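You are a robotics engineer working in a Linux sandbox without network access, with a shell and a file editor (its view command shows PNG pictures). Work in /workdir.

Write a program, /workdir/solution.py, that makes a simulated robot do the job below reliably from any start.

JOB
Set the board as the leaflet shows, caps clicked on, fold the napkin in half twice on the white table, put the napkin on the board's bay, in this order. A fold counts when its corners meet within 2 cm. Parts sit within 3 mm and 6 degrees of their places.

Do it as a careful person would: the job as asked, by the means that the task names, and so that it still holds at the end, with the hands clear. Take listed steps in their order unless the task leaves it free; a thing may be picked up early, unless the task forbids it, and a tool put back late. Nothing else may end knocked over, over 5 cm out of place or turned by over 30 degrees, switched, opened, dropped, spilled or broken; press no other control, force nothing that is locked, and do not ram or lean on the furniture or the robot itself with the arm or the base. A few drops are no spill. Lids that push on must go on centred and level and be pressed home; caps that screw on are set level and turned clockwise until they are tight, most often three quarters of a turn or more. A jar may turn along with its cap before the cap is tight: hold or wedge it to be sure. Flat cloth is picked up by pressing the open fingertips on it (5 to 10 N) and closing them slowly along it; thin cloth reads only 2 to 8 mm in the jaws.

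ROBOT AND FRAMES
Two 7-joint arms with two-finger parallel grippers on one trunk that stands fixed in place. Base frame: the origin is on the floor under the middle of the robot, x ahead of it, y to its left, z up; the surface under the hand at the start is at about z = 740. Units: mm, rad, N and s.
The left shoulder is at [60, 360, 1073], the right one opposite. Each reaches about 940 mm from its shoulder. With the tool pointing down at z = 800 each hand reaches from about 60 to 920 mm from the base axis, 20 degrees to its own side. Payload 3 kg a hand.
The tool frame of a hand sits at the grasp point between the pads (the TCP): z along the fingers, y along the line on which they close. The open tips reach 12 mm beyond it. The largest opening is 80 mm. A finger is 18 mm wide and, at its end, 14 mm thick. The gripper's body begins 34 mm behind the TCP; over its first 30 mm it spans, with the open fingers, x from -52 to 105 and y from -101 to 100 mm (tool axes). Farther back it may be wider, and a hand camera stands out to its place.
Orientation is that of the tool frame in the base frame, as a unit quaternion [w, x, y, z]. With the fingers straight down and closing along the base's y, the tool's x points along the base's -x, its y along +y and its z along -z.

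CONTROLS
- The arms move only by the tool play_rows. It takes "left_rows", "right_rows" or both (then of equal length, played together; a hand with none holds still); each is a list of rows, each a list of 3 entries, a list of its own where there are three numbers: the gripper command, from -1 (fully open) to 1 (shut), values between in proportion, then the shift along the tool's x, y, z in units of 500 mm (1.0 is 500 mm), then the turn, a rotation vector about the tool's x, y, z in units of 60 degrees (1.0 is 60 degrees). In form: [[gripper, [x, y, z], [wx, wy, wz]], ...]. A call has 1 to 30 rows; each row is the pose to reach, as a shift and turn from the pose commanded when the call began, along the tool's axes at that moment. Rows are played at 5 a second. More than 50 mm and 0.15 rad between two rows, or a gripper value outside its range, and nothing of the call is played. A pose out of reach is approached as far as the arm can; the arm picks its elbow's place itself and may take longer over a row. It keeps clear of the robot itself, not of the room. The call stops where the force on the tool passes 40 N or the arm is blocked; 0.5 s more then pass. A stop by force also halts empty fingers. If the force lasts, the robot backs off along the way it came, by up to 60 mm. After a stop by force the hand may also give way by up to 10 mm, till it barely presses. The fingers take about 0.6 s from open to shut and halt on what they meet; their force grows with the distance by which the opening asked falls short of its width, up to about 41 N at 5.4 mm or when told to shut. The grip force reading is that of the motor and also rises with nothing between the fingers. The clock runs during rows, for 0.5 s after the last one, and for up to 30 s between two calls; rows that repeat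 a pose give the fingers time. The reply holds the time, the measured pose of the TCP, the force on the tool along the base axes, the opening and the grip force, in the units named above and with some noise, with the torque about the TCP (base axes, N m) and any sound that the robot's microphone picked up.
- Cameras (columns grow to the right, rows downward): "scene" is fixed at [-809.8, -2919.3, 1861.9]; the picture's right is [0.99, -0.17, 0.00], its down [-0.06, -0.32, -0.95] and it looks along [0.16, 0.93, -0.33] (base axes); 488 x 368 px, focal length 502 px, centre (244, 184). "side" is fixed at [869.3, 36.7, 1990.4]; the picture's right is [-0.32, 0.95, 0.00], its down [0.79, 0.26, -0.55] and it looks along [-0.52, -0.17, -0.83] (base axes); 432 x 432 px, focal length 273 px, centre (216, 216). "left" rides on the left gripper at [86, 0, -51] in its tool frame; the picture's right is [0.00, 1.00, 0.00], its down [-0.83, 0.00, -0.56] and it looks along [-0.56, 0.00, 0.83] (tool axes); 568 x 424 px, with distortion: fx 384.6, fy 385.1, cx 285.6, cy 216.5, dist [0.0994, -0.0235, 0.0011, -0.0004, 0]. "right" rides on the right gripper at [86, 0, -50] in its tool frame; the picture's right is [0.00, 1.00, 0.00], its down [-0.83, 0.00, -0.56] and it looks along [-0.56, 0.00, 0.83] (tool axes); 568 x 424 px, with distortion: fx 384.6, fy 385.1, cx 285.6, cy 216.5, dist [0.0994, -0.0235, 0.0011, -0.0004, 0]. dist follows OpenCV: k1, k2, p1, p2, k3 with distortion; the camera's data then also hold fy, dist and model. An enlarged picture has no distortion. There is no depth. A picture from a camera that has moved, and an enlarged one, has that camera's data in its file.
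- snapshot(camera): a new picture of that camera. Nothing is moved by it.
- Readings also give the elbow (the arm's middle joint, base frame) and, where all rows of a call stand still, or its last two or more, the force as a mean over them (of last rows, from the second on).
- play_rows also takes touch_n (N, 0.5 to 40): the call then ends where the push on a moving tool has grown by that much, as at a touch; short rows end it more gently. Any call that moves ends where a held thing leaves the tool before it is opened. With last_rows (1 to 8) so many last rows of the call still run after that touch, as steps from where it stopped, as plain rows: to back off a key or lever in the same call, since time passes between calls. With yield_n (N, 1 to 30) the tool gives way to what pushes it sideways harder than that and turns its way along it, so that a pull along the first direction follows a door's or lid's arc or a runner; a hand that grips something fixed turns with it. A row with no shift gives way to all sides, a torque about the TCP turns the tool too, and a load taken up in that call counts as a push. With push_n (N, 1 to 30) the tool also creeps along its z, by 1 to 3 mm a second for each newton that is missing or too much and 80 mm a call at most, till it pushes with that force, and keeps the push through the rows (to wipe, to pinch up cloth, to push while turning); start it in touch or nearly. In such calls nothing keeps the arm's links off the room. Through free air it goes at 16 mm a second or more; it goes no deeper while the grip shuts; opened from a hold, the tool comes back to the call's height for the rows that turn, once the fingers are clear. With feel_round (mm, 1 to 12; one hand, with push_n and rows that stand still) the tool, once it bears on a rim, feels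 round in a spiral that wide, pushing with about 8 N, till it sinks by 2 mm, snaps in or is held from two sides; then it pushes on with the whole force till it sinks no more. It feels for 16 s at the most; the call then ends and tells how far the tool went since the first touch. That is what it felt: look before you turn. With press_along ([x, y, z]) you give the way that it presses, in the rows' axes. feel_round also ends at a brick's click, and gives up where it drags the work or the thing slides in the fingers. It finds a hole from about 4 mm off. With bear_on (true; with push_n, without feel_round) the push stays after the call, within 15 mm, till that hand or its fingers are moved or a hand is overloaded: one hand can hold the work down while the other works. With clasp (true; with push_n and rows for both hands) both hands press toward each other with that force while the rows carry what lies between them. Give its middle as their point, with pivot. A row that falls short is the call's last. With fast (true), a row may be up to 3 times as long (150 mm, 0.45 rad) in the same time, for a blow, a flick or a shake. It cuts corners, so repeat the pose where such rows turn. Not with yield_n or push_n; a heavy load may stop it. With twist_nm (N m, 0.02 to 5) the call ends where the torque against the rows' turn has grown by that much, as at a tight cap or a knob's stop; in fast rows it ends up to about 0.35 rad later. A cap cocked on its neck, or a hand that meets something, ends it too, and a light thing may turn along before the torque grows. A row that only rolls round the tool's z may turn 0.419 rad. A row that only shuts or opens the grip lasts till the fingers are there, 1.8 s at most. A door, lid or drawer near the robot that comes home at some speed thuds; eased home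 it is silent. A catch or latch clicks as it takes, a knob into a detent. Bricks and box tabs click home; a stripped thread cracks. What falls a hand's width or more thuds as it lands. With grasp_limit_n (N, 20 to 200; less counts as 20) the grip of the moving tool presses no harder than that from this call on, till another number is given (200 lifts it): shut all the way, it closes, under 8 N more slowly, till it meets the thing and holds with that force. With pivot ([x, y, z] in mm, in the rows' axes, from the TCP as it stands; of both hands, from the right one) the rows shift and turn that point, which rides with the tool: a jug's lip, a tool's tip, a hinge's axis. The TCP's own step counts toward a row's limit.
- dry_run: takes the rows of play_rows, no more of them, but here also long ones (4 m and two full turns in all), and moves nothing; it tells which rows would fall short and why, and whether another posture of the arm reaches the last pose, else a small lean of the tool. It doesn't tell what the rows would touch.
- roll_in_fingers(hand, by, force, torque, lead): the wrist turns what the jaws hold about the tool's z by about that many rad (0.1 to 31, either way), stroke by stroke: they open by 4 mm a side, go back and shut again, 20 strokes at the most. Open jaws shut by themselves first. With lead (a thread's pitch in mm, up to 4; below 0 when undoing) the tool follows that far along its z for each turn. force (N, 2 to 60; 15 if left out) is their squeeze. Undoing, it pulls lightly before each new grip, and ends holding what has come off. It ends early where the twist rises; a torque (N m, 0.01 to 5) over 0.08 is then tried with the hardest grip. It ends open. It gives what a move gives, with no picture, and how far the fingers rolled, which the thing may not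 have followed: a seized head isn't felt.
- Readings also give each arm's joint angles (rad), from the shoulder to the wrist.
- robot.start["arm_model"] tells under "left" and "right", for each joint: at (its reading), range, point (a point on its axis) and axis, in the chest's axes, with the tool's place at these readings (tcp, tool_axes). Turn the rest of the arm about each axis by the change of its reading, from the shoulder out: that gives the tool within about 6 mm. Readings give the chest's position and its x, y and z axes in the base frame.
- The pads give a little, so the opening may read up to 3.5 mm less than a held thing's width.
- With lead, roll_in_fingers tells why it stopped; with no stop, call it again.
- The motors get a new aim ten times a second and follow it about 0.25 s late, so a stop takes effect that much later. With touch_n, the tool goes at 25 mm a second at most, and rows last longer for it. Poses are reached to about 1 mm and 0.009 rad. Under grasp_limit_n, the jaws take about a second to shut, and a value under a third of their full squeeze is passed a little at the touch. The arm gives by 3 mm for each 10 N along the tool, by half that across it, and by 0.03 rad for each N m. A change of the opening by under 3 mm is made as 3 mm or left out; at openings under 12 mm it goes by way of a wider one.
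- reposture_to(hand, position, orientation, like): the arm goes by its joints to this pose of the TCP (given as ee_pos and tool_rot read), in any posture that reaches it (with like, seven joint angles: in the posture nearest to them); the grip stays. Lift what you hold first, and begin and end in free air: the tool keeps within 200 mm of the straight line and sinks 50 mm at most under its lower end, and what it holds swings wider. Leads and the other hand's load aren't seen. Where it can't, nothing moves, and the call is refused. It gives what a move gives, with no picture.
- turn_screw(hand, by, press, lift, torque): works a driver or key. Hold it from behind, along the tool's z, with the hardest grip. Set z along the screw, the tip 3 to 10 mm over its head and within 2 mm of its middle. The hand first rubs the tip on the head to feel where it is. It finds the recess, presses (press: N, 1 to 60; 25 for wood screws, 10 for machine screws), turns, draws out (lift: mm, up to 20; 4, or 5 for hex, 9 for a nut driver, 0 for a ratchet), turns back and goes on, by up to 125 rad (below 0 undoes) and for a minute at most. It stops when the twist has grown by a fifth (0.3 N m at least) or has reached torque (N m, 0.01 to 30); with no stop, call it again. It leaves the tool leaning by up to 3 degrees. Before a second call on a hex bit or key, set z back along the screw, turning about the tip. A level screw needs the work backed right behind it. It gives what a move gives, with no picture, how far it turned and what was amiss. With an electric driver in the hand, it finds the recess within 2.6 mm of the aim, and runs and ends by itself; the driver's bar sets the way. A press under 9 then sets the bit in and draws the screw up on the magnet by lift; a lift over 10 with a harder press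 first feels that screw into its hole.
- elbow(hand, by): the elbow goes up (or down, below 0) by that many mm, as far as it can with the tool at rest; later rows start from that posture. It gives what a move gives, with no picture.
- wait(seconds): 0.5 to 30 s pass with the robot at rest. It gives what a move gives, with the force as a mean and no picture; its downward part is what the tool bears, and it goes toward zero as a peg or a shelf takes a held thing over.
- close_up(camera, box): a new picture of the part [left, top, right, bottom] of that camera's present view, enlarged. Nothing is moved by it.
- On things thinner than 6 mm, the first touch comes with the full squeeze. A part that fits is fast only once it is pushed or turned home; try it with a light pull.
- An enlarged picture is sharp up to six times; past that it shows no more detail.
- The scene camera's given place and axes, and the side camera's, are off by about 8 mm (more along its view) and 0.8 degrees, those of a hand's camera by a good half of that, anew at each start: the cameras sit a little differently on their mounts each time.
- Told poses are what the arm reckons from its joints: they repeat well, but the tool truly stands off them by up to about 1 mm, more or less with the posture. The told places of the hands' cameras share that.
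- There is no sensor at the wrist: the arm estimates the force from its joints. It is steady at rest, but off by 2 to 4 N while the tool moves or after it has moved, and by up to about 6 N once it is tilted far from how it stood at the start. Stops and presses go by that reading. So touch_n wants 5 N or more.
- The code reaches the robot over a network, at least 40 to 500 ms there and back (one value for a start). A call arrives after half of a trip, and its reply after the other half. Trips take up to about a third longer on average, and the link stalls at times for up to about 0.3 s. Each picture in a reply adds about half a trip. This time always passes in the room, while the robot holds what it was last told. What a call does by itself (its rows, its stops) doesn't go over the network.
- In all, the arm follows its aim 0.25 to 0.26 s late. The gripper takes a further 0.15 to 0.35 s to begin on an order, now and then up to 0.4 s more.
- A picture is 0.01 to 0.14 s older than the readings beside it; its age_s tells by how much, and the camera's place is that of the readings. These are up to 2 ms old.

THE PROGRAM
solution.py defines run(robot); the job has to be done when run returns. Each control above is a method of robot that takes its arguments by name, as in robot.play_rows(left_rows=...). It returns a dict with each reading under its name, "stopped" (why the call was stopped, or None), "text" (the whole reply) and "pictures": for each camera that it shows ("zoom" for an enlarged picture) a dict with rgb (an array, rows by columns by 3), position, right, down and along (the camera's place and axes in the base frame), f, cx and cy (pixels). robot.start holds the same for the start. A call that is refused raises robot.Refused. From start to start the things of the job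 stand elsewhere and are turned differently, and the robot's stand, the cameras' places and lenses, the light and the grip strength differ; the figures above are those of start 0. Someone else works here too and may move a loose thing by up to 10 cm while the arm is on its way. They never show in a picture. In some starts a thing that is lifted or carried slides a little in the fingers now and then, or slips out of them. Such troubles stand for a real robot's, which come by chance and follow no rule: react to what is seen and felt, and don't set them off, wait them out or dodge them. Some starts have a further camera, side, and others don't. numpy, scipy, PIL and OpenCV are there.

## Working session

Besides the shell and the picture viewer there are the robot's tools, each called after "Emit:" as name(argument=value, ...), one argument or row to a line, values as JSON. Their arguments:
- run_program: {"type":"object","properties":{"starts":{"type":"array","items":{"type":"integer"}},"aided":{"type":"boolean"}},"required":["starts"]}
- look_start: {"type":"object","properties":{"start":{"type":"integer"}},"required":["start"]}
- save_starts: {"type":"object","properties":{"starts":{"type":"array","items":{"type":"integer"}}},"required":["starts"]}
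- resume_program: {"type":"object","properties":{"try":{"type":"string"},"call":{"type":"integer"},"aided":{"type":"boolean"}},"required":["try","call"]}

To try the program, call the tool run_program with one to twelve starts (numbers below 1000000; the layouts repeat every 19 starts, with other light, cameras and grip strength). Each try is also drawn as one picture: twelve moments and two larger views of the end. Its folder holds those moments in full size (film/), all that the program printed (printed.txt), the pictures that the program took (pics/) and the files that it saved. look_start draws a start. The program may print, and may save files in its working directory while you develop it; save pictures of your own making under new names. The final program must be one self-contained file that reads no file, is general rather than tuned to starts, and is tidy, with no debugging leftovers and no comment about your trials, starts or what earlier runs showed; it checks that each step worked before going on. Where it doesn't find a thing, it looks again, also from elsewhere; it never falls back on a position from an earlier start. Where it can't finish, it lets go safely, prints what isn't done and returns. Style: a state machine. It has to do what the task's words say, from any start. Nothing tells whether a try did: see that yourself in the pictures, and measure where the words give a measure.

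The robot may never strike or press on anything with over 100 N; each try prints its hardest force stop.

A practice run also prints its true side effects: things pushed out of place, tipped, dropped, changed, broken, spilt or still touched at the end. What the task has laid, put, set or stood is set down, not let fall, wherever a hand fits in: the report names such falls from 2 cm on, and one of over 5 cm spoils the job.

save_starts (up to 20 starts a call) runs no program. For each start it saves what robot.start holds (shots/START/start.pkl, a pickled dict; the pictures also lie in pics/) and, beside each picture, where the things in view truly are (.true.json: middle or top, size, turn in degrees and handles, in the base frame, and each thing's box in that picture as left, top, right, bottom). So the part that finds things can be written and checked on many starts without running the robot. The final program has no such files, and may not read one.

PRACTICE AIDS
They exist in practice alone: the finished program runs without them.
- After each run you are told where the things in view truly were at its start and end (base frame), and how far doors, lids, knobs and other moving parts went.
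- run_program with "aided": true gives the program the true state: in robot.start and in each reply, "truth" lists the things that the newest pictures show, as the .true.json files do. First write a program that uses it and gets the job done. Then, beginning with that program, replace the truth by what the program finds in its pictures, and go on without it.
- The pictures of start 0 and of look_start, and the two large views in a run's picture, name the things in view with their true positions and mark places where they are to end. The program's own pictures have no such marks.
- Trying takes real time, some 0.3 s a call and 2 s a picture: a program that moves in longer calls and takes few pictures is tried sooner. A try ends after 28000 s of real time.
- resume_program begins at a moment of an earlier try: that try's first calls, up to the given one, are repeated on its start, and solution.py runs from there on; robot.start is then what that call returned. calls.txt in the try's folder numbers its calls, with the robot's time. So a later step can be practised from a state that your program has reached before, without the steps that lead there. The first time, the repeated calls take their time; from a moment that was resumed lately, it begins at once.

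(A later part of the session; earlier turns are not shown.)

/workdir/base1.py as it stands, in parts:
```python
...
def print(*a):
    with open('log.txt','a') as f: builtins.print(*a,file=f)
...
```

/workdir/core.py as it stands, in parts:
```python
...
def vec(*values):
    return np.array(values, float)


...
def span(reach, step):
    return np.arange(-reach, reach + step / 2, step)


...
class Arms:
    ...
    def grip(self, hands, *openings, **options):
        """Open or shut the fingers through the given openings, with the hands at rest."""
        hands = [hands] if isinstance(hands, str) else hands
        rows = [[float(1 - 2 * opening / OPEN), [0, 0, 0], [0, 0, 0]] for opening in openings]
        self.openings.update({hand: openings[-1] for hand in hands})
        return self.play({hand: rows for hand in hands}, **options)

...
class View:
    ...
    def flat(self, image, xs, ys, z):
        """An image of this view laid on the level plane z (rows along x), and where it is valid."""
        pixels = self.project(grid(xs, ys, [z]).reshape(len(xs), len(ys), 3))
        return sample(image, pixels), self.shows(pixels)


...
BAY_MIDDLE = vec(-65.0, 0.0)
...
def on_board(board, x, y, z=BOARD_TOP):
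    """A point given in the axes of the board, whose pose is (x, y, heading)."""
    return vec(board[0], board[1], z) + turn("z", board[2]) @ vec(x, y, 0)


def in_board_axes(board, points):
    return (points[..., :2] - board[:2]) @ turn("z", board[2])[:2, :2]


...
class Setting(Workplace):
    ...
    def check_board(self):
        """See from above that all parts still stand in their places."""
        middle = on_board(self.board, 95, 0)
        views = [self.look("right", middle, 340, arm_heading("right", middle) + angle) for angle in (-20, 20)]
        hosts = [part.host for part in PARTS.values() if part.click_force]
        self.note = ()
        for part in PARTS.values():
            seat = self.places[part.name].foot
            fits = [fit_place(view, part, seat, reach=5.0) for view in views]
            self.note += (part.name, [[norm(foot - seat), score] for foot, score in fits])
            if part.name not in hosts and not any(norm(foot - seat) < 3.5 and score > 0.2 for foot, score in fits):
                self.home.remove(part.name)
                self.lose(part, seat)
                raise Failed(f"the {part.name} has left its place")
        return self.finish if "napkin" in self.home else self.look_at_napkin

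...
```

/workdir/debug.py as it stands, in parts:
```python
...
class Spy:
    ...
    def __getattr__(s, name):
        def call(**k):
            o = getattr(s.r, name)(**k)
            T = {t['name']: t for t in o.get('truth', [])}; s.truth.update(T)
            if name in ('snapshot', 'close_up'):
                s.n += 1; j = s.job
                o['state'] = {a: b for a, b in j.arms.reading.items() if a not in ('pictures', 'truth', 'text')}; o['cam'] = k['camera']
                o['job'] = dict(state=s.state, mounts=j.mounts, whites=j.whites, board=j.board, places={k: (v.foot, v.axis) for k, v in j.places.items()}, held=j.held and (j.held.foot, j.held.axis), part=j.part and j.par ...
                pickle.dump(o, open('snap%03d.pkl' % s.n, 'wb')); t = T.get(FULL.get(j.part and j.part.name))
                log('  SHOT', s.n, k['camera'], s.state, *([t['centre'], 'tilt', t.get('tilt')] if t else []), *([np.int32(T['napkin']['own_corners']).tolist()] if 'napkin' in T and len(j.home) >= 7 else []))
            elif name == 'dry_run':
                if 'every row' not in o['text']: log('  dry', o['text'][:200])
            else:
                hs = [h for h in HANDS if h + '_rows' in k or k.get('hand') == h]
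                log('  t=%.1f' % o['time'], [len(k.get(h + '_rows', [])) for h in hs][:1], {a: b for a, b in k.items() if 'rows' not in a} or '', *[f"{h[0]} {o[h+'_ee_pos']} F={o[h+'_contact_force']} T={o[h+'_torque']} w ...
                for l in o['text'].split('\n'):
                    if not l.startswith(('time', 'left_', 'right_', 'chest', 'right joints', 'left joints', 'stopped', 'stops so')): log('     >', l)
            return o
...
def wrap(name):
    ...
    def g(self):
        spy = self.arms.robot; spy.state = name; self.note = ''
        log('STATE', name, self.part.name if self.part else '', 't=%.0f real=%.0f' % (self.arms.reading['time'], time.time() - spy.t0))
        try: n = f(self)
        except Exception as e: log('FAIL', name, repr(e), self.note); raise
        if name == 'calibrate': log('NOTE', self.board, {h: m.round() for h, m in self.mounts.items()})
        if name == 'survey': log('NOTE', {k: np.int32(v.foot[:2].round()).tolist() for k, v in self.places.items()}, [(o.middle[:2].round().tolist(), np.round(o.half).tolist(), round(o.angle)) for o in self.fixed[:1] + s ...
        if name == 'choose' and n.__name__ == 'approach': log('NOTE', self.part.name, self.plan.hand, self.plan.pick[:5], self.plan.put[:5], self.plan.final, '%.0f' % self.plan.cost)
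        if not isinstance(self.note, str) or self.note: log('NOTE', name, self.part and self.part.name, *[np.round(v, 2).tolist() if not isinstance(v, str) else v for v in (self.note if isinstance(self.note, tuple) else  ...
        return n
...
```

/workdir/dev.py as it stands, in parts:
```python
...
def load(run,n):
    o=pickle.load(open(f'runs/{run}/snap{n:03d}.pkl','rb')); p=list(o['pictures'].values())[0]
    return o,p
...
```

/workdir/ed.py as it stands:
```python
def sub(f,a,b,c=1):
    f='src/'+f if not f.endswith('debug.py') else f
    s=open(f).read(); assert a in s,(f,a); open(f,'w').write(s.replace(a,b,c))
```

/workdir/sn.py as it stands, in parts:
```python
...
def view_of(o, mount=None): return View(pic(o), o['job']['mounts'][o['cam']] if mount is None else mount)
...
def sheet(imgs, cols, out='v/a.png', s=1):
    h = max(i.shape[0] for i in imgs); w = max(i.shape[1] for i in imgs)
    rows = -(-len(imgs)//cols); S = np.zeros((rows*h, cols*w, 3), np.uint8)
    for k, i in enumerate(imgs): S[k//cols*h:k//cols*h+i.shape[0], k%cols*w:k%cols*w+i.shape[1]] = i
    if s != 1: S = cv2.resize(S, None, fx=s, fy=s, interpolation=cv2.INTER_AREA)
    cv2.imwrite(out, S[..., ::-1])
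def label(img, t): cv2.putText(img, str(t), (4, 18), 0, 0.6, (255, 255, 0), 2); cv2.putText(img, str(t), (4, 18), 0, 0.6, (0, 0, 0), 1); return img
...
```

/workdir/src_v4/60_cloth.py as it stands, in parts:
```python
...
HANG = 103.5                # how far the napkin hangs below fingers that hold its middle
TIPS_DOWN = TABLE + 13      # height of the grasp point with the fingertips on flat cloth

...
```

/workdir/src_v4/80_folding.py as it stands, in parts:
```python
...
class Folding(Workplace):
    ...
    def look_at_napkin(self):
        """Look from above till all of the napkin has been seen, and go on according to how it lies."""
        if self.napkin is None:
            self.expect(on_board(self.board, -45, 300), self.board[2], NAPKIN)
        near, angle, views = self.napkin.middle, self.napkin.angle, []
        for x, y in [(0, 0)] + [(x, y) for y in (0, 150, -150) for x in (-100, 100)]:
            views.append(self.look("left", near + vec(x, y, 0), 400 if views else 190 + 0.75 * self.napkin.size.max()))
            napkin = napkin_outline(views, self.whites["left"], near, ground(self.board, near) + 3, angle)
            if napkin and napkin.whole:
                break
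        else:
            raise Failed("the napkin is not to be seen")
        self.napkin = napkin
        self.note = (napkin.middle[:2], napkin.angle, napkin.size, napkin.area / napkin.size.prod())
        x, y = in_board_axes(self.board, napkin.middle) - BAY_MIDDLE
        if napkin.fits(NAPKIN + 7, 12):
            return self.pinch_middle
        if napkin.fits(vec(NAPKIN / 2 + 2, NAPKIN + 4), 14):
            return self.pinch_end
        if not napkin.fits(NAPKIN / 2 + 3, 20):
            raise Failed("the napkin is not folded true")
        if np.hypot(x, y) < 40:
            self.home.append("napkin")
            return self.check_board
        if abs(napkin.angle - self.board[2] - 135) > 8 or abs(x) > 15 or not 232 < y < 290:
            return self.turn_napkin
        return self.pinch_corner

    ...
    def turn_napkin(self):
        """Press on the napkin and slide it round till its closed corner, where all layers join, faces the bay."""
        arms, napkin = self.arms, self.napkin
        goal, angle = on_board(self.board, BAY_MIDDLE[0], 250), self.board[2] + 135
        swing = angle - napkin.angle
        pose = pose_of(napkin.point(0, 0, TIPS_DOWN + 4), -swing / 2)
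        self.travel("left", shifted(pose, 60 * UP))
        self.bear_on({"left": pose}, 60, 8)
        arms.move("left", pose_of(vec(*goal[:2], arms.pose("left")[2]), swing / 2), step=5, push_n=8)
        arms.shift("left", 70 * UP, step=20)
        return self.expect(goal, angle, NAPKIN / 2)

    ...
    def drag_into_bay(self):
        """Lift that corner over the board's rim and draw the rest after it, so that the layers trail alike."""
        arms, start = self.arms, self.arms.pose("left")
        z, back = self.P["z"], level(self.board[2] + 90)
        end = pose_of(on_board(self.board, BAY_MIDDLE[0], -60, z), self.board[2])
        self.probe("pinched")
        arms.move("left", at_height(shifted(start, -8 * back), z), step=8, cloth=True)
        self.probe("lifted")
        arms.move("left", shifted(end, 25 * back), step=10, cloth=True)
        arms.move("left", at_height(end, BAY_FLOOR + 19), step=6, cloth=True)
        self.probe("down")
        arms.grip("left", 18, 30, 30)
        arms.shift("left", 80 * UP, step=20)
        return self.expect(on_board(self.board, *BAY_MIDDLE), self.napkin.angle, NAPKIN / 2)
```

```bash
cd /workdir; python - <<'E'
from sn import *
ims=[]
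for r in (762,765,767,770,778):
    for f in sorted(glob.glob(f'runs/040_start{r}/snap*.pkl'))[::-1]:
        o=pickle.load(open(f,'rb'))
        if o['job']['state']=='look_at_napkin': break
    v=view_of(o); B=o['job']['board']; t=[t for t in o['truth'] if t['name']=='napkin'][0]
    xs,ys=B[0]-65+span(130,0.8),B[1]+span(130,0.8)
    ims.append(label(np.uint8(v.flat(v.rgb,xs,ys,757)[0])[::-1,::-1].copy(),r))
    print(r,(np.array(t['centre'])-on_board(B,-65,0,753)).round(),(np.array(t['own_corners'])-on_board(B,-65,0,753)).round().tolist(),t['top_z'])
sheet(ims,5)
E
```

```text
762 [11. 12.  4.] [[16.0, 96.0, 12.0], [18.0, 99.0, 13.0], [19.0, 92.0, 8.0], [25.0, 96.0, 11.0]] 784.0
765 [12. 11.  4.] [[18.0, 95.0, 9.0], [17.0, 98.0, 11.0], [21.0, 92.0, 5.0], [26.0, 94.0, 7.0]] 786.0
767 [ -3. -10.   5.] [[-16.0, 73.0, 4.0], [-9.0, 77.0, 1.0], [-8.0, 76.0, 2.0], [-6.0, 71.0, 3.0]] 781.0
770 [21.  5.  3.] [[38.0, 90.0, 7.0], [40.0, 94.0, 1.0], [39.0, 85.0, 2.0], [47.0, 85.0, 2.0]] 782.0
778 [16.  1.  4.] [[27.0, 84.0, 4.0], [35.0, 90.0, 1.0], [35.0, 82.0, 2.0], [43.0, 81.0, 2.0]] 781.0
```

View /workdir/v/a.png

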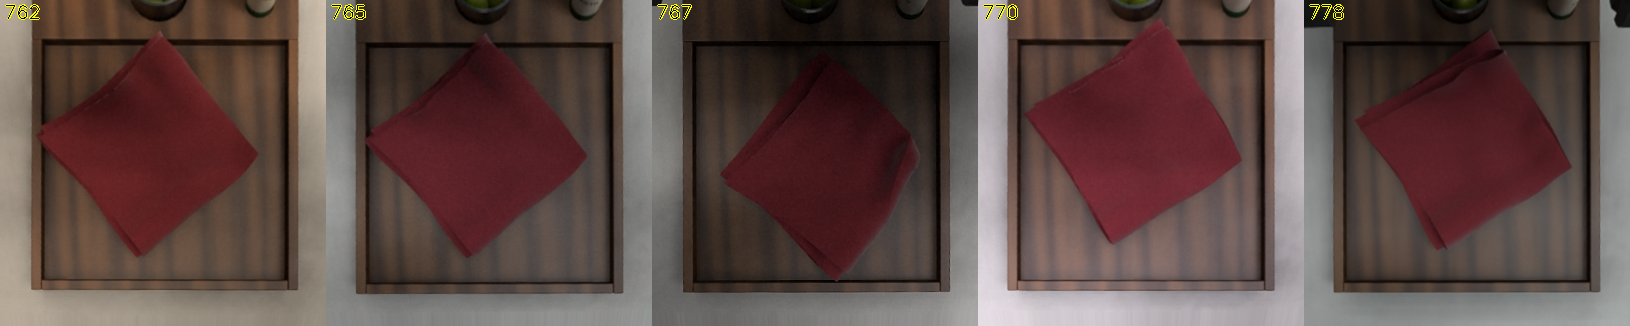

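```bash
cd /workdir; python - <<'E'
from ed import sub
sub('60_cloth.py','TIPS_DOWN =','LANE = -74.0                # the line across the board along which it is drawn into the bay\nTIPS_DOWN =')
sub('80_folding.py','''        x, y = in_board_axes(self.board, napkin.middle) - BAY_MIDDLE
''','''        x, y = in_board_axes(self.board, napkin.middle) - vec(LANE, 0)
''')
sub('80_folding.py','on_board(self.board, BAY_MIDDLE[0], 250)','on_board(self.board, LANE, 250)')
sub('80_folding.py','on_board(self.board, BAY_MIDDLE[0], -60, z)','on_board(self.board, LANE, -64, z)')
sub('80_folding.py','arms.grip("left", 18, 30, 30)','arms.grip("left", 18, 26, 26)')
sub('90_job.py','ins=36','ins=34')
sub('debug.py','self.fixed[17:]','self.fixed[3:]')
E
./build.sh
```

```text
(no output)
```

Emit:
run_program(
  starts=[763,768,769,772,773,775,776,760,761,764,766,771],
  aided=true,
)

```text
start 763: the program ran to its end; ended at 1011 s after 550 calls; force stops 0; side effects: none; picture: runs/041_start763/film.png
truly, at the start (base frame, mm): small martini glass middle [855.0, 405.0, 796.0], turned -81.0 degrees; copper cup middle [835.0, 103.0, 761.0], turned 161.0 degrees; olive dish middle [632.0, -213.0, 753.0], turned -172.0 degrees; vermouth atomiser middle [541.0, -228.0, 778.0], turned -148.0 degrees; small carafe middle [847.0, -214.0, 784.0], turned 24.0 degrees; carafe stopper middle [716.0, 207.0, 753.0], turned -82.0 degrees; atomiser cap middle [866.0, -131.0, 752.0], turned -118.0 degrees; napkin middle [628.0, 205.0, 740.0], its own corners [[495.0, 341.0, 741.0], [491.0, 81.0, 742.0], [754.0, 74.0, 741.0], [758.0, 334.0, 741.0]], 100% lying open; white table top [825.0, 510.0, 740.0], turned 90.0 degrees; board's bay top [600.0, -60.0, 753.0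], turned -90.0 degrees; lemon bitters bottle middle [675.0, -395.0, 792.0], turned 12.0 degrees; orange dasher middle [614.0, -420.0, 772.0], turned 90.0 degrees; blue dust cap middle [562.0, -420.0, 757.0], turned 90.0 degrees; green dasher middle [614.0, -470.0, 772.0], turned 90.0 degrees; red dust cap middle [562.0, -470.0, 757.0], turned 90.0 degrees; plum bitters bottle middle [757.0, -395.0, 792.0], turned 12.0 degrees
truly, at the end (base frame, mm): small martini glass middle [789.0, 5.0, 809.0], turned -111.0 degrees; copper cup middle [791.0, -122.0, 774.0], turned 111.0 degrees; olive dish middle [731.0, -55.0, 766.0], turned 148.0 degrees; vermouth atomiser middle [723.0, -134.0, 791.0], turned -120.0 degrees; small carafe middle [791.0, -121.0, 801.0], turned 34.0 degrees; atomiser cap middle [723.0, -134.0, 823.0], turned -133.0 degrees; napkin middle [606.0, -58.0, 757.0], its own corners [[615.0, 28.0, 757.0], [617.0, 32.0, 754.0], [616.0, 22.0, 755.0], [627.0, 26.0, 754.0]], 28% lying open; white table top [825.0, 510.0, 740.0], turned 90.0 degrees; board's bay top [600.0, -60.0, 753.0], turned -90.0 degrees; purple dust cap middle [562.0, -570.0, 757.0], turned 90.0 degrees; orange dust cap middle [562.0, -620.0, 757.0], turned 90.0 degrees; yellow dust cap middle [562.0, -520.0, 757.0], turned 90.0 degrees; red dust cap middle [562.0, -470.0, 757.0], turned 90.0 degrees; red dasher middle [614.0, -570.0, 772.0], turned 90.0 degrees; blue dasher middle [614.0, -620.0, 772.0], turned 90.0 degrees; dasher holder middle [588.0, -545.0, 747.0], turned -90.0 degrees
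carry: it slipped out of the fingers
carry: it slipped out of the fingers
set_down: the atomiser does not go into its place
set_down: list index out of range
The board is set and the napkin lies in its bay.

start 768: the program ran to its end; ended at 422 s after 316 calls; force stops 0; side effects: none; picture: runs/041_start768/film.png
truly, at the start (base frame, mm): small martini glass middle [673.0, 282.0, 796.0], turned 179.0 degrees; copper cup middle [767.0, 4.0, 761.0], turned 90.0 degrees; olive dish middle [890.0, -330.0, 753.0], turned -113.0 degrees; vermouth atomiser middle [630.0, -324.0, 778.0], turned 69.0 degrees; small carafe middle [568.0, -312.0, 784.0], turned 20.0 degrees; carafe stopper middle [671.0, 9.0, 753.0], turned -179.0 degrees; atomiser cap middle [844.0, 197.0, 752.0], turned -22.0 degrees; napkin middle [578.0, 105.0, 740.0], its own corners [[445.0, 241.0, 741.0], [441.0, -19.0, 742.0], [704.0, -26.0, 741.0], [708.0, 234.0, 741.0]], 100% lying open; white table top [775.0, 410.0, 740.0], turned 90.0 degrees; board's bay top [550.0, -160.0, 753.0], turned -90.0 degrees; small holder middle [760.0, 104.0, 746.0], turned -90.0 degrees; martini board middle [615.0, -160.0, 751.0], turned -90.0 degrees; lemon bitters bottle middle [625.0, -495.0, 792.0], turned 12.0 degrees; orange dasher middle [564.0, -520.0, 772.0], turned 90.0 degrees; plum bitters bottle middle [707.0, -495.0, 792.0], turned 12.0 degrees
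truly, at the end (base frame, mm): small martini glass middle [739.0, -95.0, 809.0], turned 153.0 degrees; copper cup middle [740.0, -222.0, 774.0], turned 50.0 degrees; olive dish middle [574.0, -152.0, 766.0], turned -149.0 degrees; vermouth atomiser middle [630.0, -324.0, 778.0], turned 69.0 degrees; small carafe middle [739.0, -221.0, 801.0], turned 25.0 degrees; carafe stopper middle [739.0, -221.0, 846.0], turned 158.0 degrees; atomiser cap middle [844.0, 197.0, 752.0], turned -22.0 degrees; napkin middle [578.0, 105.0, 740.0], its own corners [[445.0, 241.0, 741.0], [442.0, -19.0, 742.0], [703.0, -25.0, 741.0], [708.0, 234.0, 741.0]], 100% lying open; white table top [775.0, 410.0, 740.0], turned 90.0 degrees; board's bay top [550.0, -160.0, 753.0], turned -90.0 degrees; martini board middle [615.0, -160.0, 751.0], turned -90.0 degrees; green t-shirt middle [604.0, 601.0, 753.0], its own corners (two of the hem, then the upper outer ends) [[798.0, 376.0, 742.0], [799.0, 797.0, 741.0], [479.0, 855.0, 752.0], [494.0, 368.0, 776.0]], the middle of its top edge [467.0, 612.0, 743.0], 45% lying open; lemon bitters bottle middle [625.0, -495.0, 792.0], turned 12.0 degrees; plum bitters bottle middle [707.0, -495.0, 792.0], turned 12.0 degrees; orange bitters bottle middle [790.0, -495.0, 792.0], turned 0.0 degrees
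choose: the right hand cannot reach its goal
choose: the right hand cannot reach its goal
choose: the right hand cannot reach its goal
choose: the right hand cannot reach its goal
choose: the right hand cannot reach its goal
choose: the right hand cannot reach its goal
finish: the right hand cannot reach its goal
finish: the right hand cannot reach its goal
finish: the right hand cannot reach its goal
finish: the right hand cannot reach its goal
finish: the right hand cannot reach its goal
finish: the right hand cannot reach its goal
finish: the right hand cannot reach its goal
finish: the right hand cannot reach its goal
finish: the right hand cannot reach its goal
finish: the right hand cannot reach its goal
finish: the right hand cannot reach its goal
finish: the right hand cannot reach its goal
finish: the right hand cannot reach its goal
finish: the right hand cannot reach its goal
finish: the right hand cannot reach its goal
finish: the right hand cannot reach its goal
finish: the right hand cannot reach its goal
finish: the right hand cannot reach its goal
finish: the right hand cannot reach its goal
Not done: dish, atomiser, cap, napkin.

start 769: the program ran to its end; ended at 638 s after 379 calls; force stops 0; side effects: none; picture: runs/041_start769/film.png
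truly, at the start (base frame, mm): small martini glass middle [783.0, 268.0, 796.0], turned 31.0 degrees; copper cup middle [823.0, 58.0, 761.0], turned -90.0 degrees; olive dish middle [782.0, -268.0, 753.0], turned -37.0 degrees; vermouth atomiser middle [449.0, -250.0, 778.0], turned 120.0 degrees; small carafe middle [695.0, -263.0, 784.0], turned -151.0 degrees; carafe stopper middle [844.0, 170.0, 752.0], turned -175.0 degrees; atomiser cap middle [661.0, 191.0, 753.0], turned -168.0 degrees; napkin middle [578.0, 155.0, 740.0], its own corners [[445.0, 291.0, 741.0], [441.0, 31.0, 742.0], [704.0, 24.0, 741.0], [708.0, 284.0, 741.0]], 100% lying open; white table top [775.0, 460.0, 740.0], turned 90.0 degrees; board's bay top [550.0, -110.0, 753.0], turned -90.0 degrees; lemon bitters bottle middle [625.0, -445.0, 792.0], turned 12.0 degrees; martini board middle [615.0, -110.0, 751.0], turned -90.0 degrees; orange dasher middle [564.0, -470.0, 772.0], turned 90.0 degrees; plum bitters bottle middle [707.0, -445.0, 792.0], turned 12.0 degrees; blue dust cap middle [512.0, -470.0, 757.0], turned 90.0 degrees; orange bitters bottle middle [790.0, -445.0, 792.0], turned 0.0 degrees
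truly, at the end (base frame, mm): small martini glass middle [740.0, -45.0, 809.0], turned 7.0 degrees; copper cup middle [741.0, -171.0, 774.0], turned -112.0 degrees; olive dish middle [681.0, -105.0, 766.0], turned -12.0 degrees; vermouth atomiser middle [674.0, -183.0, 791.0], turned 120.0 degrees; small carafe middle [741.0, -170.0, 801.0], turned -144.0 degrees; atomiser cap middle [674.0, -183.0, 823.0], turned 166.0 degrees; napkin middle [520.0, -115.0, 758.0], its own corners [[485.0, -43.0, 757.0], [496.0, -29.0, 754.0], [495.0, -28.0, 755.0], [493.0, -40.0, 756.0]], 27% lying open; white table top [775.0, 460.0, 740.0], turned 90.0 degrees; board's bay top [550.0, -110.0, 753.0], turned -90.0 degrees; yellow dust cap middle [512.0, -570.0, 757.0], turned 90.0 degrees; purple dust cap middle [512.0, -620.0, 757.0], turned 90.0 degrees; red dust cap middle [512.0, -520.0, 757.0], turned 90.0 degrees; orange dust cap middle [512.0, -670.0, 757.0], turned 90.0 degrees; purple dasher middle [564.0, -570.0, 772.0], turned 90.0 degrees; red dasher middle [564.0, -620.0, 772.0], turned 90.0 degrees; dasher holder middle [538.0, -595.0, 747.0], turned -90.0 degrees
The board is set and the napkin lies in its bay.

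start 772: the program ran to its end; ended at 765 s after 403 calls; force stops 0; side effects: none; picture: runs/041_start772/film.png
truly, at the start (base frame, mm): small martini glass middle [813.0, 380.0, 796.0], turned -36.0 degrees; copper cup middle [639.0, 454.0, 761.0], turned 118.0 degrees; olive dish middle [650.0, -184.0, 753.0], turned 70.0 degrees; vermouth atomiser middle [487.0, -179.0, 778.0], turned -68.0 degrees; small carafe middle [782.0, -112.0, 784.0], turned 27.0 degrees; carafe stopper middle [611.0, 302.0, 753.0], turned 10.0 degrees; atomiser cap middle [621.0, 189.0, 753.0], turned -64.0 degrees; napkin middle [528.0, 255.0, 740.0], its own corners [[395.0, 391.0, 741.0], [391.0, 131.0, 742.0], [654.0, 124.0, 741.0], [658.0, 384.0, 741.0]], 100% lying open; white table top [725.0, 560.0, 740.0], turned 90.0 degrees; board's bay top [500.0, -10.0, 753.0], turned -90.0 degrees; martini board middle [565.0, -10.0, 751.0], turned -90.0 degrees; small holder middle [710.0, 254.0, 746.0], turned -90.0 degrees; lemon bitters bottle middle [575.0, -345.0, 792.0], turned 12.0 degrees; plum bitters bottle middle [657.0, -345.0, 792.0], turned 12.0 degrees; orange bitters bottle middle [740.0, -345.0, 792.0], turned 0.0 degrees
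truly, at the end (base frame, mm): small martini glass middle [690.0, 55.0, 809.0], turned -63.0 degrees; copper cup middle [690.0, -72.0, 774.0], turned 71.0 degrees; olive dish middle [631.0, -5.0, 766.0], turned 56.0 degrees; vermouth atomiser middle [623.0, -85.0, 791.0], turned -45.0 degrees; small carafe middle [690.0, -72.0, 801.0], turned 33.0 degrees; atomiser cap middle [623.0, -85.0, 823.0], turned -84.0 degrees; napkin middle [506.0, -9.0, 758.0], its own corners [[497.0, 69.0, 757.0], [523.0, 80.0, 754.0], [519.0, 77.0, 755.0], [524.0, 74.0, 755.0]], 28% lying open; white table top [725.0, 560.0, 740.0], turned 90.0 degrees; board's bay top [500.0, -10.0, 753.0], turned -90.0 degrees; orange dust cap middle [462.0, -570.0, 757.0], turned 90.0 degrees; blue dasher middle [514.0, -570.0, 772.0], turned 90.0 degrees; purple dust cap middle [462.0, -520.0, 757.0], turned 90.0 degrees; red dasher middle [514.0, -520.0, 772.0], turned 90.0 degrees; yellow dust cap middle [462.0, -470.0, 757.0], turned 90.0 degrees; purple dasher middle [514.0, -470.0, 772.0], turned 90.0 degrees; dasher holder middle [488.0, -495.0, 747.0], turned -90.0 degrees
carry: it slipped out of the fingers
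The board is set and the napkin lies in its bay.

start 773: the program ran to its end; ended at 689 s after 410 calls; force stops 0; side effects: none; picture: runs/041_start773/film.png
truly, at the start (base frame, mm): small martini glass middle [751.0, 230.0, 796.0], turned 16.0 degrees; copper cup middle [781.0, -97.0, 761.0], turned -85.0 degrees; olive dish middle [721.0, -369.0, 753.0], turned -98.0 degrees; vermouth atomiser middle [473.0, -394.0, 778.0], turned 84.0 degrees; small carafe middle [647.0, -380.0, 784.0], turned 137.0 degrees; carafe stopper middle [798.0, 10.0, 752.0], turned -53.0 degrees; atomiser cap middle [597.0, 19.0, 753.0], turned 128.0 degrees; napkin middle [528.0, 55.0, 740.0], its own corners [[395.0, 191.0, 741.0], [391.0, -69.0, 742.0], [654.0, -76.0, 741.0], [658.0, 184.0, 741.0]], 100% lying open; white table top [725.0, 360.0, 740.0], turned 90.0 degrees; board's bay top [500.0, -210.0, 753.0], turned -90.0 degrees; martini board middle [565.0, -210.0, 751.0], turned -90.0 degrees; lemon bitters bottle middle [575.0, -545.0, 792.0], turned 12.0 degrees; small holder middle [710.0, 54.0, 746.0], turned -90.0 degrees; orange dasher middle [514.0, -570.0, 772.0], turned 90.0 degrees; plum bitters bottle middle [657.0, -545.0, 792.0], turned 12.0 degrees; orange bitters bottle middle [740.0, -545.0, 792.0], turned 0.0 degrees
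truly, at the end (base frame, mm): small martini glass middle [690.0, -145.0, 809.0], turned -11.0 degrees; copper cup middle [691.0, -272.0, 774.0], turned -97.0 degrees; olive dish middle [632.0, -204.0, 766.0], turned -67.0 degrees; vermouth atomiser middle [624.0, -283.0, 791.0], turned 62.0 degrees; small carafe middle [692.0, -270.0, 801.0], turned 151.0 degrees; atomiser cap middle [624.0, -283.0, 823.0], turned 103.0 degrees; napkin middle [487.0, -226.0, 758.0], its own corners [[471.0, -145.0, 762.0], [477.0, -139.0, 754.0], [477.0, -140.0, 755.0], [481.0, -145.0, 756.0]], 27% lying open; white table top [725.0, 360.0, 740.0], turned 90.0 degrees; board's bay top [500.0, -210.0, 753.0], turned -90.0 degrees; blue dust cap middle [462.0, -570.0, 757.0], turned 90.0 degrees; red dust cap middle [462.0, -620.0, 757.0], turned 90.0 degrees; orange dasher middle [514.0, -570.0, 772.0], turned 90.0 degrees; green dasher middle [514.0, -620.0, 772.0], turned 90.0 degrees; yellow dust cap middle [462.0, -670.0, 757.0], turned 90.0 degrees; purple dasher middle [514.0, -670.0, 772.0], turned 90.0 degrees; lemon bitters bottle middle [575.0, -545.0, 792.0], turned 12.0 degrees
The board is set and the napkin lies in its bay.

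start 775: the program ran to its end; ended at 405 s after 230 calls; force stops 0; side effects: none; picture: runs/041_start775/film.png
truly, at the start (base frame, mm): small martini glass middle [805.0, 214.0, 796.0], turned -99.0 degrees; copper cup middle [682.0, 279.0, 761.0], turned -130.0 degrees; olive dish middle [631.0, -314.0, 753.0], turned 82.0 degrees; vermouth atomiser middle [446.0, -314.0, 778.0], turned -17.0 degrees; small carafe middle [789.0, -329.0, 784.0], turned 131.0 degrees; carafe stopper middle [757.0, 6.0, 752.0], turned -134.0 degrees; atomiser cap middle [707.0, 86.0, 753.0], turned 8.0 degrees; napkin middle [578.0, 105.0, 740.0], its own corners [[445.0, 241.0, 741.0], [441.0, -19.0, 742.0], [704.0, -26.0, 741.0], [708.0, 234.0, 741.0]], 100% lying open; white table top [775.0, 410.0, 740.0], turned 90.0 degrees; board's bay top [550.0, -160.0, 753.0], turned -90.0 degrees; lemon bitters bottle middle [625.0, -495.0, 792.0], turned 12.0 degrees; martini board middle [615.0, -160.0, 751.0], turned -90.0 degrees; orange dasher middle [564.0, -520.0, 772.0], turned 90.0 degrees; plum bitters bottle middle [707.0, -495.0, 792.0], turned 12.0 degrees; orange bitters bottle middle [790.0, -495.0, 792.0], turned 0.0 degrees; small holder middle [760.0, 104.0, 746.0], turned -90.0 degrees
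truly, at the end (base frame, mm): small martini glass middle [740.0, -95.0, 809.0], turned -122.0 degrees; copper cup middle [741.0, -221.0, 774.0], turned 171.0 degrees; olive dish middle [631.0, -314.0, 753.0], turned 82.0 degrees; vermouth atomiser middle [446.0, -314.0, 778.0], turned -17.0 degrees; small carafe middle [741.0, -220.0, 801.0], turned 139.0 degrees; carafe stopper middle [741.0, -220.0, 846.0], turned -151.0 degrees; napkin middle [578.0, 105.0, 740.0], its own corners [[445.0, 241.0, 741.0], [441.0, -19.0, 742.0], [704.0, -26.0, 741.0], [708.0, 234.0, 741.0]], 100% lying open; white table top [775.0, 410.0, 740.0], turned 90.0 degrees; board's bay top [550.0, -160.0, 753.0], turned -90.0 degrees; red dust cap middle [512.0, -570.0, 757.0], turned 90.0 degrees; yellow dust cap middle [512.0, -620.0, 757.0], turned 90.0 degrees; blue dust cap middle [512.0, -520.0, 757.0], turned 90.0 degrees; purple dust cap middle [512.0, -670.0, 757.0], turned 90.0 degrees; green dasher middle [564.0, -570.0, 772.0], turned 90.0 degrees; purple dasher middle [564.0, -620.0, 772.0], turned 90.0 degrees; orange dasher middle [564.0, -520.0, 772.0], turned 90.0 degrees
fetch: no hand gets at the dish
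fetch: no hand gets at the dish
fetch: no hand gets at the dish
fetch: no hand gets at the dish
fetch: no hand gets at the dish
fetch: no hand gets at the dish
Not done: dish, atomiser, cap, napkin.

start 776: the program ran to its end; ended at 736 s after 369 calls; force stops 0; side effects: none; picture: runs/041_start776/film.png
truly, at the start (base frame, mm): small martini glass middle [696.0, 199.0, 796.0], turned 175.0 degrees; copper cup middle [587.0, -7.0, 761.0], turned 92.0 degrees; olive dish middle [484.0, -321.0, 753.0], turned -49.0 degrees; vermouth atomiser middle [308.0, -356.0, 778.0], turned -62.0 degrees; small carafe middle [618.0, -333.0, 784.0], turned -51.0 degrees; atomiser cap middle [530.0, 204.0, 753.0], turned -122.0 degrees; napkin middle [428.0, 105.0, 740.0], its own corners [[295.0, 241.0, 741.0], [291.0, -19.0, 742.0], [554.0, -26.0, 741.0], [558.0, 234.0, 741.0]], 100% lying open; white table top [625.0, 410.0, 740.0], turned 90.0 degrees; board's bay top [400.0, -160.0, 753.0], turned -90.0 degrees; martini board middle [465.0, -160.0, 751.0], turned -90.0 degrees; small holder middle [610.0, 104.0, 746.0], turned -90.0 degrees; plum bitters bottle middle [557.0, -495.0, 792.0], turned 12.0 degrees; orange bitters bottle middle [640.0, -495.0, 792.0], turned 0.0 degrees; leaflet middle [768.0, -132.0, 873.0], turned -92.0 degrees; lemon bitters bottle middle [475.0, -495.0, 792.0], turned 12.0 degrees
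truly, at the end (base frame, mm): small martini glass middle [590.0, -95.0, 809.0], turned 148.0 degrees; copper cup middle [590.0, -221.0, 774.0], turned 89.0 degrees; olive dish middle [531.0, -155.0, 766.0], turned -51.0 degrees; vermouth atomiser middle [524.0, -234.0, 791.0], turned -18.0 degrees; small carafe middle [588.0, -222.0, 801.0], turned -40.0 degrees; atomiser cap middle [524.0, -234.0, 823.0], turned -157.0 degrees; napkin middle [373.0, -165.0, 758.0], its own corners [[338.0, -82.0, 762.0], [342.0, -90.0, 754.0], [340.0, -91.0, 754.0], [348.0, -80.0, 754.0]], 26% lying open; white table top [625.0, 410.0, 740.0], turned 90.0 degrees; board's bay top [400.0, -160.0, 753.0], turned -90.0 degrees; green dasher middle [414.0, -570.0, 772.0], turned 90.0 degrees; purple dasher middle [414.0, -620.0, 772.0], turned 90.0 degrees; lemon bitters bottle middle [475.0, -495.0, 792.0], turned 12.0 degrees; orange dasher middle [414.0, -520.0, 772.0], turned 90.0 degrees; red dust cap middle [362.0, -570.0, 757.0], turned 90.0 degrees; green t-shirt middle [454.0, 601.0, 753.0], its own corners (two of the hem, then the upper outer ends) [[648.0, 376.0, 742.0], [649.0, 796.0, 741.0], [329.0, 855.0, 752.0], [344.0, 368.0, 776.0]], the middle of its top edge [317.0, 612.0, 743.0], 45% lying open; red dasher middle [414.0, -670.0, 772.0], turned 90.0 degrees
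The board is set and the napkin lies in its bay.

start 760: the program ran to its end; ended at 834 s after 375 calls; force stops 0; side effects: none; picture: runs/041_start760/film.png
truly, at the start (base frame, mm): small martini glass middle [675.0, 222.0, 796.0], turned 63.0 degrees; copper cup middle [652.0, -3.0, 761.0], turned 176.0 degrees; olive dish middle [451.0, -311.0, 753.0], turned 174.0 degrees; vermouth atomiser middle [384.0, -330.0, 778.0], turned -99.0 degrees; small carafe middle [777.0, -339.0, 784.0], turned -33.0 degrees; carafe stopper middle [765.0, 179.0, 752.0], turned 30.0 degrees; atomiser cap middle [721.0, -190.0, 752.0], turned -12.0 degrees; napkin middle [478.0, 105.0, 740.0], its own corners [[345.0, 241.0, 741.0], [341.0, -19.0, 742.0], [604.0, -26.0, 741.0], [608.0, 234.0, 741.0]], 100% lying open; white table top [675.0, 410.0, 740.0], turned 90.0 degrees; board's bay top [450.0, -160.0, 753.0], turned -90.0 degrees; small holder middle [660.0, 104.0, 746.0], turned -90.0 degrees; martini board middle [515.0, -160.0, 751.0], turned -90.0 degrees; lemon bitters bottle middle [525.0, -495.0, 792.0], turned 12.0 degrees; plum bitters bottle middle [607.0, -495.0, 792.0], turned 12.0 degrees; orange dasher middle [464.0, -520.0, 772.0], turned 90.0 degrees; orange bitters bottle middle [690.0, -495.0, 792.0], turned 0.0 degrees
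truly, at the end (base frame, mm): small martini glass middle [586.0, -42.0, 774.0], turned 47.0 degrees; copper cup middle [641.0, -222.0, 774.0], turned 148.0 degrees; olive dish middle [451.0, -311.0, 753.0], turned 174.0 degrees; vermouth atomiser middle [384.0, -330.0, 778.0], turned -99.0 degrees; small carafe middle [640.0, -221.0, 801.0], turned -21.0 degrees; napkin middle [478.0, 105.0, 740.0], its own corners [[345.0, 241.0, 741.0], [341.0, -19.0, 742.0], [604.0, -26.0, 741.0], [608.0, 234.0, 741.0]], 100% lying open; white table top [675.0, 410.0, 740.0], turned 90.0 degrees; board's bay top [450.0, -160.0, 753.0], turned -90.0 degrees; green dasher middle [464.0, -570.0, 772.0], turned 90.0 degrees; purple dasher middle [464.0, -620.0, 772.0], turned 90.0 degrees; red dust cap middle [412.0, -570.0, 757.0], turned 90.0 degrees; yellow dust cap middle [412.0, -620.0, 757.0], turned 90.0 degrees; orange dasher middle [464.0, -520.0, 772.0], turned 90.0 degrees; blue dust cap middle [412.0, -520.0, 757.0], turned 90.0 degrees; lemon bitters bottle middle [525.0, -495.0, 792.0], turned 12.0 degrees; red dasher middle [464.0, -670.0, 772.0], turned 90.0 degrees
inspect: the glass did not stay where it was put
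approach: the glass is not where it was seen
approach: the glass is not where it was seen
approach: the glass is not where it was seen
examine: the glass is not where it was seen
examine: the glass is not where it was seen
examine: the glass is not where it was seen
Not done: glass, dish, atomiser, cap, napkin.

start 761: the program ran to its end; ended at 721 s after 420 calls; force stops 0; side effects: none; picture: runs/041_start761/film.png
truly, at the start (base frame, mm): small martini glass middle [709.0, 279.0, 796.0], turned 79.0 degrees; copper cup middle [762.0, 52.0, 761.0], turned 104.0 degrees; olive dish middle [568.0, -259.0, 753.0], turned -177.0 degrees; vermouth atomiser middle [781.0, -254.0, 778.0], turned -109.0 degrees; small carafe middle [774.0, -190.0, 784.0], turned -75.0 degrees; carafe stopper middle [772.0, 239.0, 752.0], turned 61.0 degrees; atomiser cap middle [604.0, 44.0, 753.0], turned -51.0 degrees; napkin middle [528.0, 155.0, 740.0], its own corners [[395.0, 291.0, 741.0], [391.0, 31.0, 742.0], [654.0, 24.0, 741.0], [658.0, 284.0, 741.0]], 100% lying open; white table top [725.0, 460.0, 740.0], turned 90.0 degrees; board's bay top [500.0, -110.0, 753.0], turned -90.0 degrees; martini board middle [565.0, -110.0, 751.0], turned -90.0 degrees; lemon bitters bottle middle [575.0, -445.0, 792.0], turned 12.0 degrees; plum bitters bottle middle [657.0, -445.0, 792.0], turned 12.0 degrees; small holder middle [710.0, 154.0, 746.0], turned -90.0 degrees; orange bitters bottle middle [740.0, -445.0, 792.0], turned 0.0 degrees
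truly, at the end (base frame, mm): small martini glass middle [689.0, -44.0, 809.0], turned 55.0 degrees; copper cup middle [690.0, -172.0, 774.0], turned 89.0 degrees; olive dish middle [631.0, -104.0, 766.0], turned 136.0 degrees; vermouth atomiser middle [624.0, -183.0, 791.0], turned -145.0 degrees; small carafe middle [690.0, -171.0, 801.0], turned -72.0 degrees; atomiser cap middle [624.0, -183.0, 823.0], turned -41.0 degrees; napkin middle [512.0, -103.0, 756.0], its own corners [[519.0, -18.0, 764.0], [523.0, -13.0, 754.0], [521.0, -22.0, 755.0], [528.0, -20.0, 755.0]], 28% lying open; white table top [725.0, 460.0, 740.0], turned 90.0 degrees; board's bay top [500.0, -110.0, 753.0], turned -90.0 degrees; yellow dust cap middle [462.0, -570.0, 757.0], turned 90.0 degrees; purple dust cap middle [462.0, -620.0, 757.0], turned 90.0 degrees; red dust cap middle [462.0, -520.0, 757.0], turned 90.0 degrees; purple dasher middle [514.0, -570.0, 772.0], turned 90.0 degrees; red dasher middle [514.0, -620.0, 772.0], turned 90.0 degrees; green dasher middle [514.0, -520.0, 772.0], turned 90.0 degrees; orange dust cap middle [462.0, -670.0, 757.0], turned 90.0 degrees
calibrate: the right camera does not agree with the board
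The board is set and the napkin lies in its bay.

start 764: the program ran to its end; ended at 730 s after 433 calls; force stops 0; side effects: none; picture: runs/041_start764/film.png
truly, at the start (base frame, mm): small martini glass middle [794.0, 380.0, 796.0], turned -77.0 degrees; copper cup middle [833.0, 134.0, 761.0], turned 65.0 degrees; olive dish middle [677.0, -332.0, 753.0], turned -16.0 degrees; vermouth atomiser middle [440.0, -304.0, 778.0], turned 8.0 degrees; small carafe middle [494.0, -256.0, 784.0], turned 173.0 degrees; carafe stopper middle [669.0, 131.0, 753.0], turned -117.0 degrees; atomiser cap middle [617.0, 114.0, 753.0], turned -172.0 degrees; napkin middle [578.0, 155.0, 740.0], its own corners [[445.0, 291.0, 741.0], [441.0, 31.0, 742.0], [704.0, 24.0, 741.0], [708.0, 284.0, 741.0]], 100% lying open; white table top [775.0, 460.0, 740.0], turned 90.0 degrees; board's bay top [550.0, -110.0, 753.0], turned -90.0 degrees; martini board middle [615.0, -110.0, 751.0], turned -90.0 degrees; lemon bitters bottle middle [625.0, -445.0, 792.0], turned 12.0 degrees; plum bitters bottle middle [707.0, -445.0, 792.0], turned 12.0 degrees; small holder middle [760.0, 154.0, 746.0], turned -90.0 degrees; orange bitters bottle middle [790.0, -445.0, 792.0], turned 0.0 degrees
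truly, at the end (base frame, mm): small martini glass middle [740.0, -45.0, 809.0], turned -108.0 degrees; copper cup middle [741.0, -172.0, 774.0], turned 43.0 degrees; olive dish middle [680.0, -105.0, 766.0], turned 58.0 degrees; vermouth atomiser middle [673.0, -183.0, 791.0], turned 27.0 degrees; small carafe middle [740.0, -172.0, 801.0], turned 176.0 degrees; atomiser cap middle [674.0, -183.0, 824.0], turned 163.0 degrees; napkin middle [518.0, -117.0, 759.0], its own corners [[481.0, -47.0, 762.0], [487.0, -33.0, 754.0], [485.0, -33.0, 754.0], [489.0, -44.0, 756.0]], 27% lying open; white table top [775.0, 460.0, 740.0], turned 90.0 degrees; board's bay top [550.0, -110.0, 753.0], turned -90.0 degrees; yellow dust cap middle [512.0, -570.0, 757.0], turned 90.0 degrees; purple dust cap middle [512.0, -620.0, 757.0], turned 90.0 degrees; red dust cap middle [512.0, -520.0, 757.0], turned 90.0 degrees; orange dust cap middle [512.0, -670.0, 757.0], turned 90.0 degrees; purple dasher middle [564.0, -570.0, 772.0], turned 90.0 degrees; red dasher middle [564.0, -620.0, 772.0], turned 90.0 degrees; green dasher middle [564.0, -520.0, 772.0], turned 90.0 degrees
pinch_middle: the fingers did not take one clean pleat
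pinch_middle: the fingers did not take one clean pleat
The board is set and the napkin lies in its bay.

start 766: the program ran to its end; ended at 702 s after 399 calls; force stops 0; side effects: none; picture: runs/041_start766/film.png
truly, at the start (base frame, mm): small martini glass middle [814.0, 234.0, 796.0], turned 113.0 degrees; copper cup middle [731.0, -46.0, 761.0], turned 79.0 degrees; olive dish middle [473.0, -387.0, 753.0], turned 62.0 degrees; vermouth atomiser middle [561.0, -405.0, 778.0], turned 94.0 degrees; small carafe middle [714.0, -374.0, 784.0], turned -126.0 degrees; carafe stopper middle [737.0, 184.0, 752.0], turned 158.0 degrees; atomiser cap middle [798.0, 13.0, 752.0], turned -44.0 degrees; napkin middle [521.0, 96.0, 740.0], its own corners [[396.0, 239.0, 741.0], [377.0, -20.0, 742.0], [639.0, -42.0, 741.0], [658.0, 217.0, 741.0]], 100% lying open; white table top [725.0, 360.0, 740.0], turned 90.0 degrees; board's bay top [500.0, -210.0, 753.0], turned -90.0 degrees; martini board middle [565.0, -210.0, 751.0], turned -90.0 degrees; lemon bitters bottle middle [575.0, -545.0, 792.0], turned 12.0 degrees; plum bitters bottle middle [657.0, -545.0, 792.0], turned 12.0 degrees; orange dasher middle [514.0, -570.0, 772.0], turned 90.0 degrees; small holder middle [710.0, 54.0, 746.0], turned -90.0 degrees; orange bitters bottle middle [740.0, -545.0, 792.0], turned 0.0 degrees
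truly, at the end (base frame, mm): small martini glass middle [690.0, -145.0, 809.0], turned 84.0 degrees; copper cup middle [691.0, -272.0, 774.0], turned 1.0 degrees; olive dish middle [631.0, -206.0, 766.0], turned 71.0 degrees; vermouth atomiser middle [623.0, -283.0, 791.0], turned 67.0 degrees; small carafe middle [691.0, -273.0, 801.0], turned -117.0 degrees; carafe stopper middle [691.0, -273.0, 846.0], turned 111.0 degrees; atomiser cap middle [623.0, -283.0, 823.0], turned -63.0 degrees; napkin middle [504.0, -206.0, 757.0], its own corners [[512.0, -122.0, 759.0], [509.0, -114.0, 754.0], [515.0, -123.0, 755.0], [520.0, -123.0, 755.0]], 28% lying open; white table top [725.0, 360.0, 740.0], turned 90.0 degrees; board's bay top [500.0, -210.0, 753.0], turned -90.0 degrees; blue dust cap middle [462.0, -570.0, 757.0], turned 90.0 degrees; red dust cap middle [462.0, -620.0, 757.0], turned 90.0 degrees; orange dasher middle [514.0, -570.0, 772.0], turned 90.0 degrees; green dasher middle [514.0, -620.0, 772.0], turned 90.0 degrees; yellow dust cap middle [462.0, -670.0, 757.0], turned 90.0 degrees; purple dasher middle [514.0, -670.0, 772.0], turned 90.0 degrees
The board is set and the napkin lies in its bay.

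start 771: the program ran to its end; ended at 570 s after 341 calls; force stops 0; side effects: none; picture: runs/041_start771/film.png
truly, at the start (base frame, mm): small martini glass middle [633.0, 299.0, 796.0], turned -55.0 degrees; copper cup middle [674.0, -1.0, 761.0], turned 172.0 degrees; olive dish middle [507.0, -335.0, 753.0], turned 180.0 degrees; vermouth atomiser middle [647.0, -304.0, 778.0], turned 41.0 degrees; small carafe middle [742.0, -359.0, 784.0], turned -57.0 degrees; atomiser cap middle [726.0, -186.0, 752.0], turned -120.0 degrees; napkin middle [478.0, 105.0, 740.0], its own corners [[345.0, 241.0, 741.0], [341.0, -19.0, 742.0], [604.0, -26.0, 741.0], [608.0, 234.0, 741.0]], 100% lying open; white table top [675.0, 410.0, 740.0], turned 90.0 degrees; board's bay top [450.0, -160.0, 753.0], turned -90.0 degrees; plum bitters bottle middle [607.0, -495.0, 792.0], turned 12.0 degrees; lemon bitters bottle middle [525.0, -495.0, 792.0], turned 12.0 degrees; orange bitters bottle middle [690.0, -495.0, 792.0], turned 0.0 degrees; small holder middle [660.0, 104.0, 746.0], turned -90.0 degrees; martini board middle [515.0, -160.0, 751.0], turned -90.0 degrees; bitters caddy middle [615.0, -680.0, 764.0], turned -90.0 degrees; dasher holder middle [438.0, -645.0, 747.0], turned -90.0 degrees
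truly, at the end (base frame, mm): small martini glass middle [641.0, -95.0, 809.0], turned -86.0 degrees; copper cup middle [641.0, -222.0, 774.0], turned 166.0 degrees; olive dish middle [581.0, -155.0, 766.0], turned -177.0 degrees; vermouth atomiser middle [574.0, -233.0, 791.0], turned 129.0 degrees; small carafe middle [642.0, -222.0, 801.0], turned -79.0 degrees; atomiser cap middle [574.0, -233.0, 823.0], turned -90.0 degrees; napkin middle [444.0, -162.0, 757.0], its own corners [[438.0, -81.0, 761.0], [444.0, -74.0, 754.0], [443.0, -74.0, 754.0], [451.0, -76.0, 755.0]], 27% lying open; white table top [675.0, 410.0, 740.0], turned 90.0 degrees; board's bay top [450.0, -160.0, 753.0], turned -90.0 degrees; green dasher middle [464.0, -570.0, 772.0], turned 90.0 degrees; purple dasher middle [464.0, -620.0, 772.0], turned 90.0 degrees; red dust cap middle [412.0, -570.0, 757.0], turned 90.0 degrees; yellow dust cap middle [412.0, -620.0, 757.0], turned 90.0 degrees; orange dasher middle [464.0, -520.0, 772.0], turned 90.0 degrees; blue dust cap middle [412.0, -520.0, 757.0], turned 90.0 degrees; lemon bitters bottle middle [525.0, -495.0, 792.0], turned 12.0 degrees
The board is set and the napkin lies in its bay.
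```

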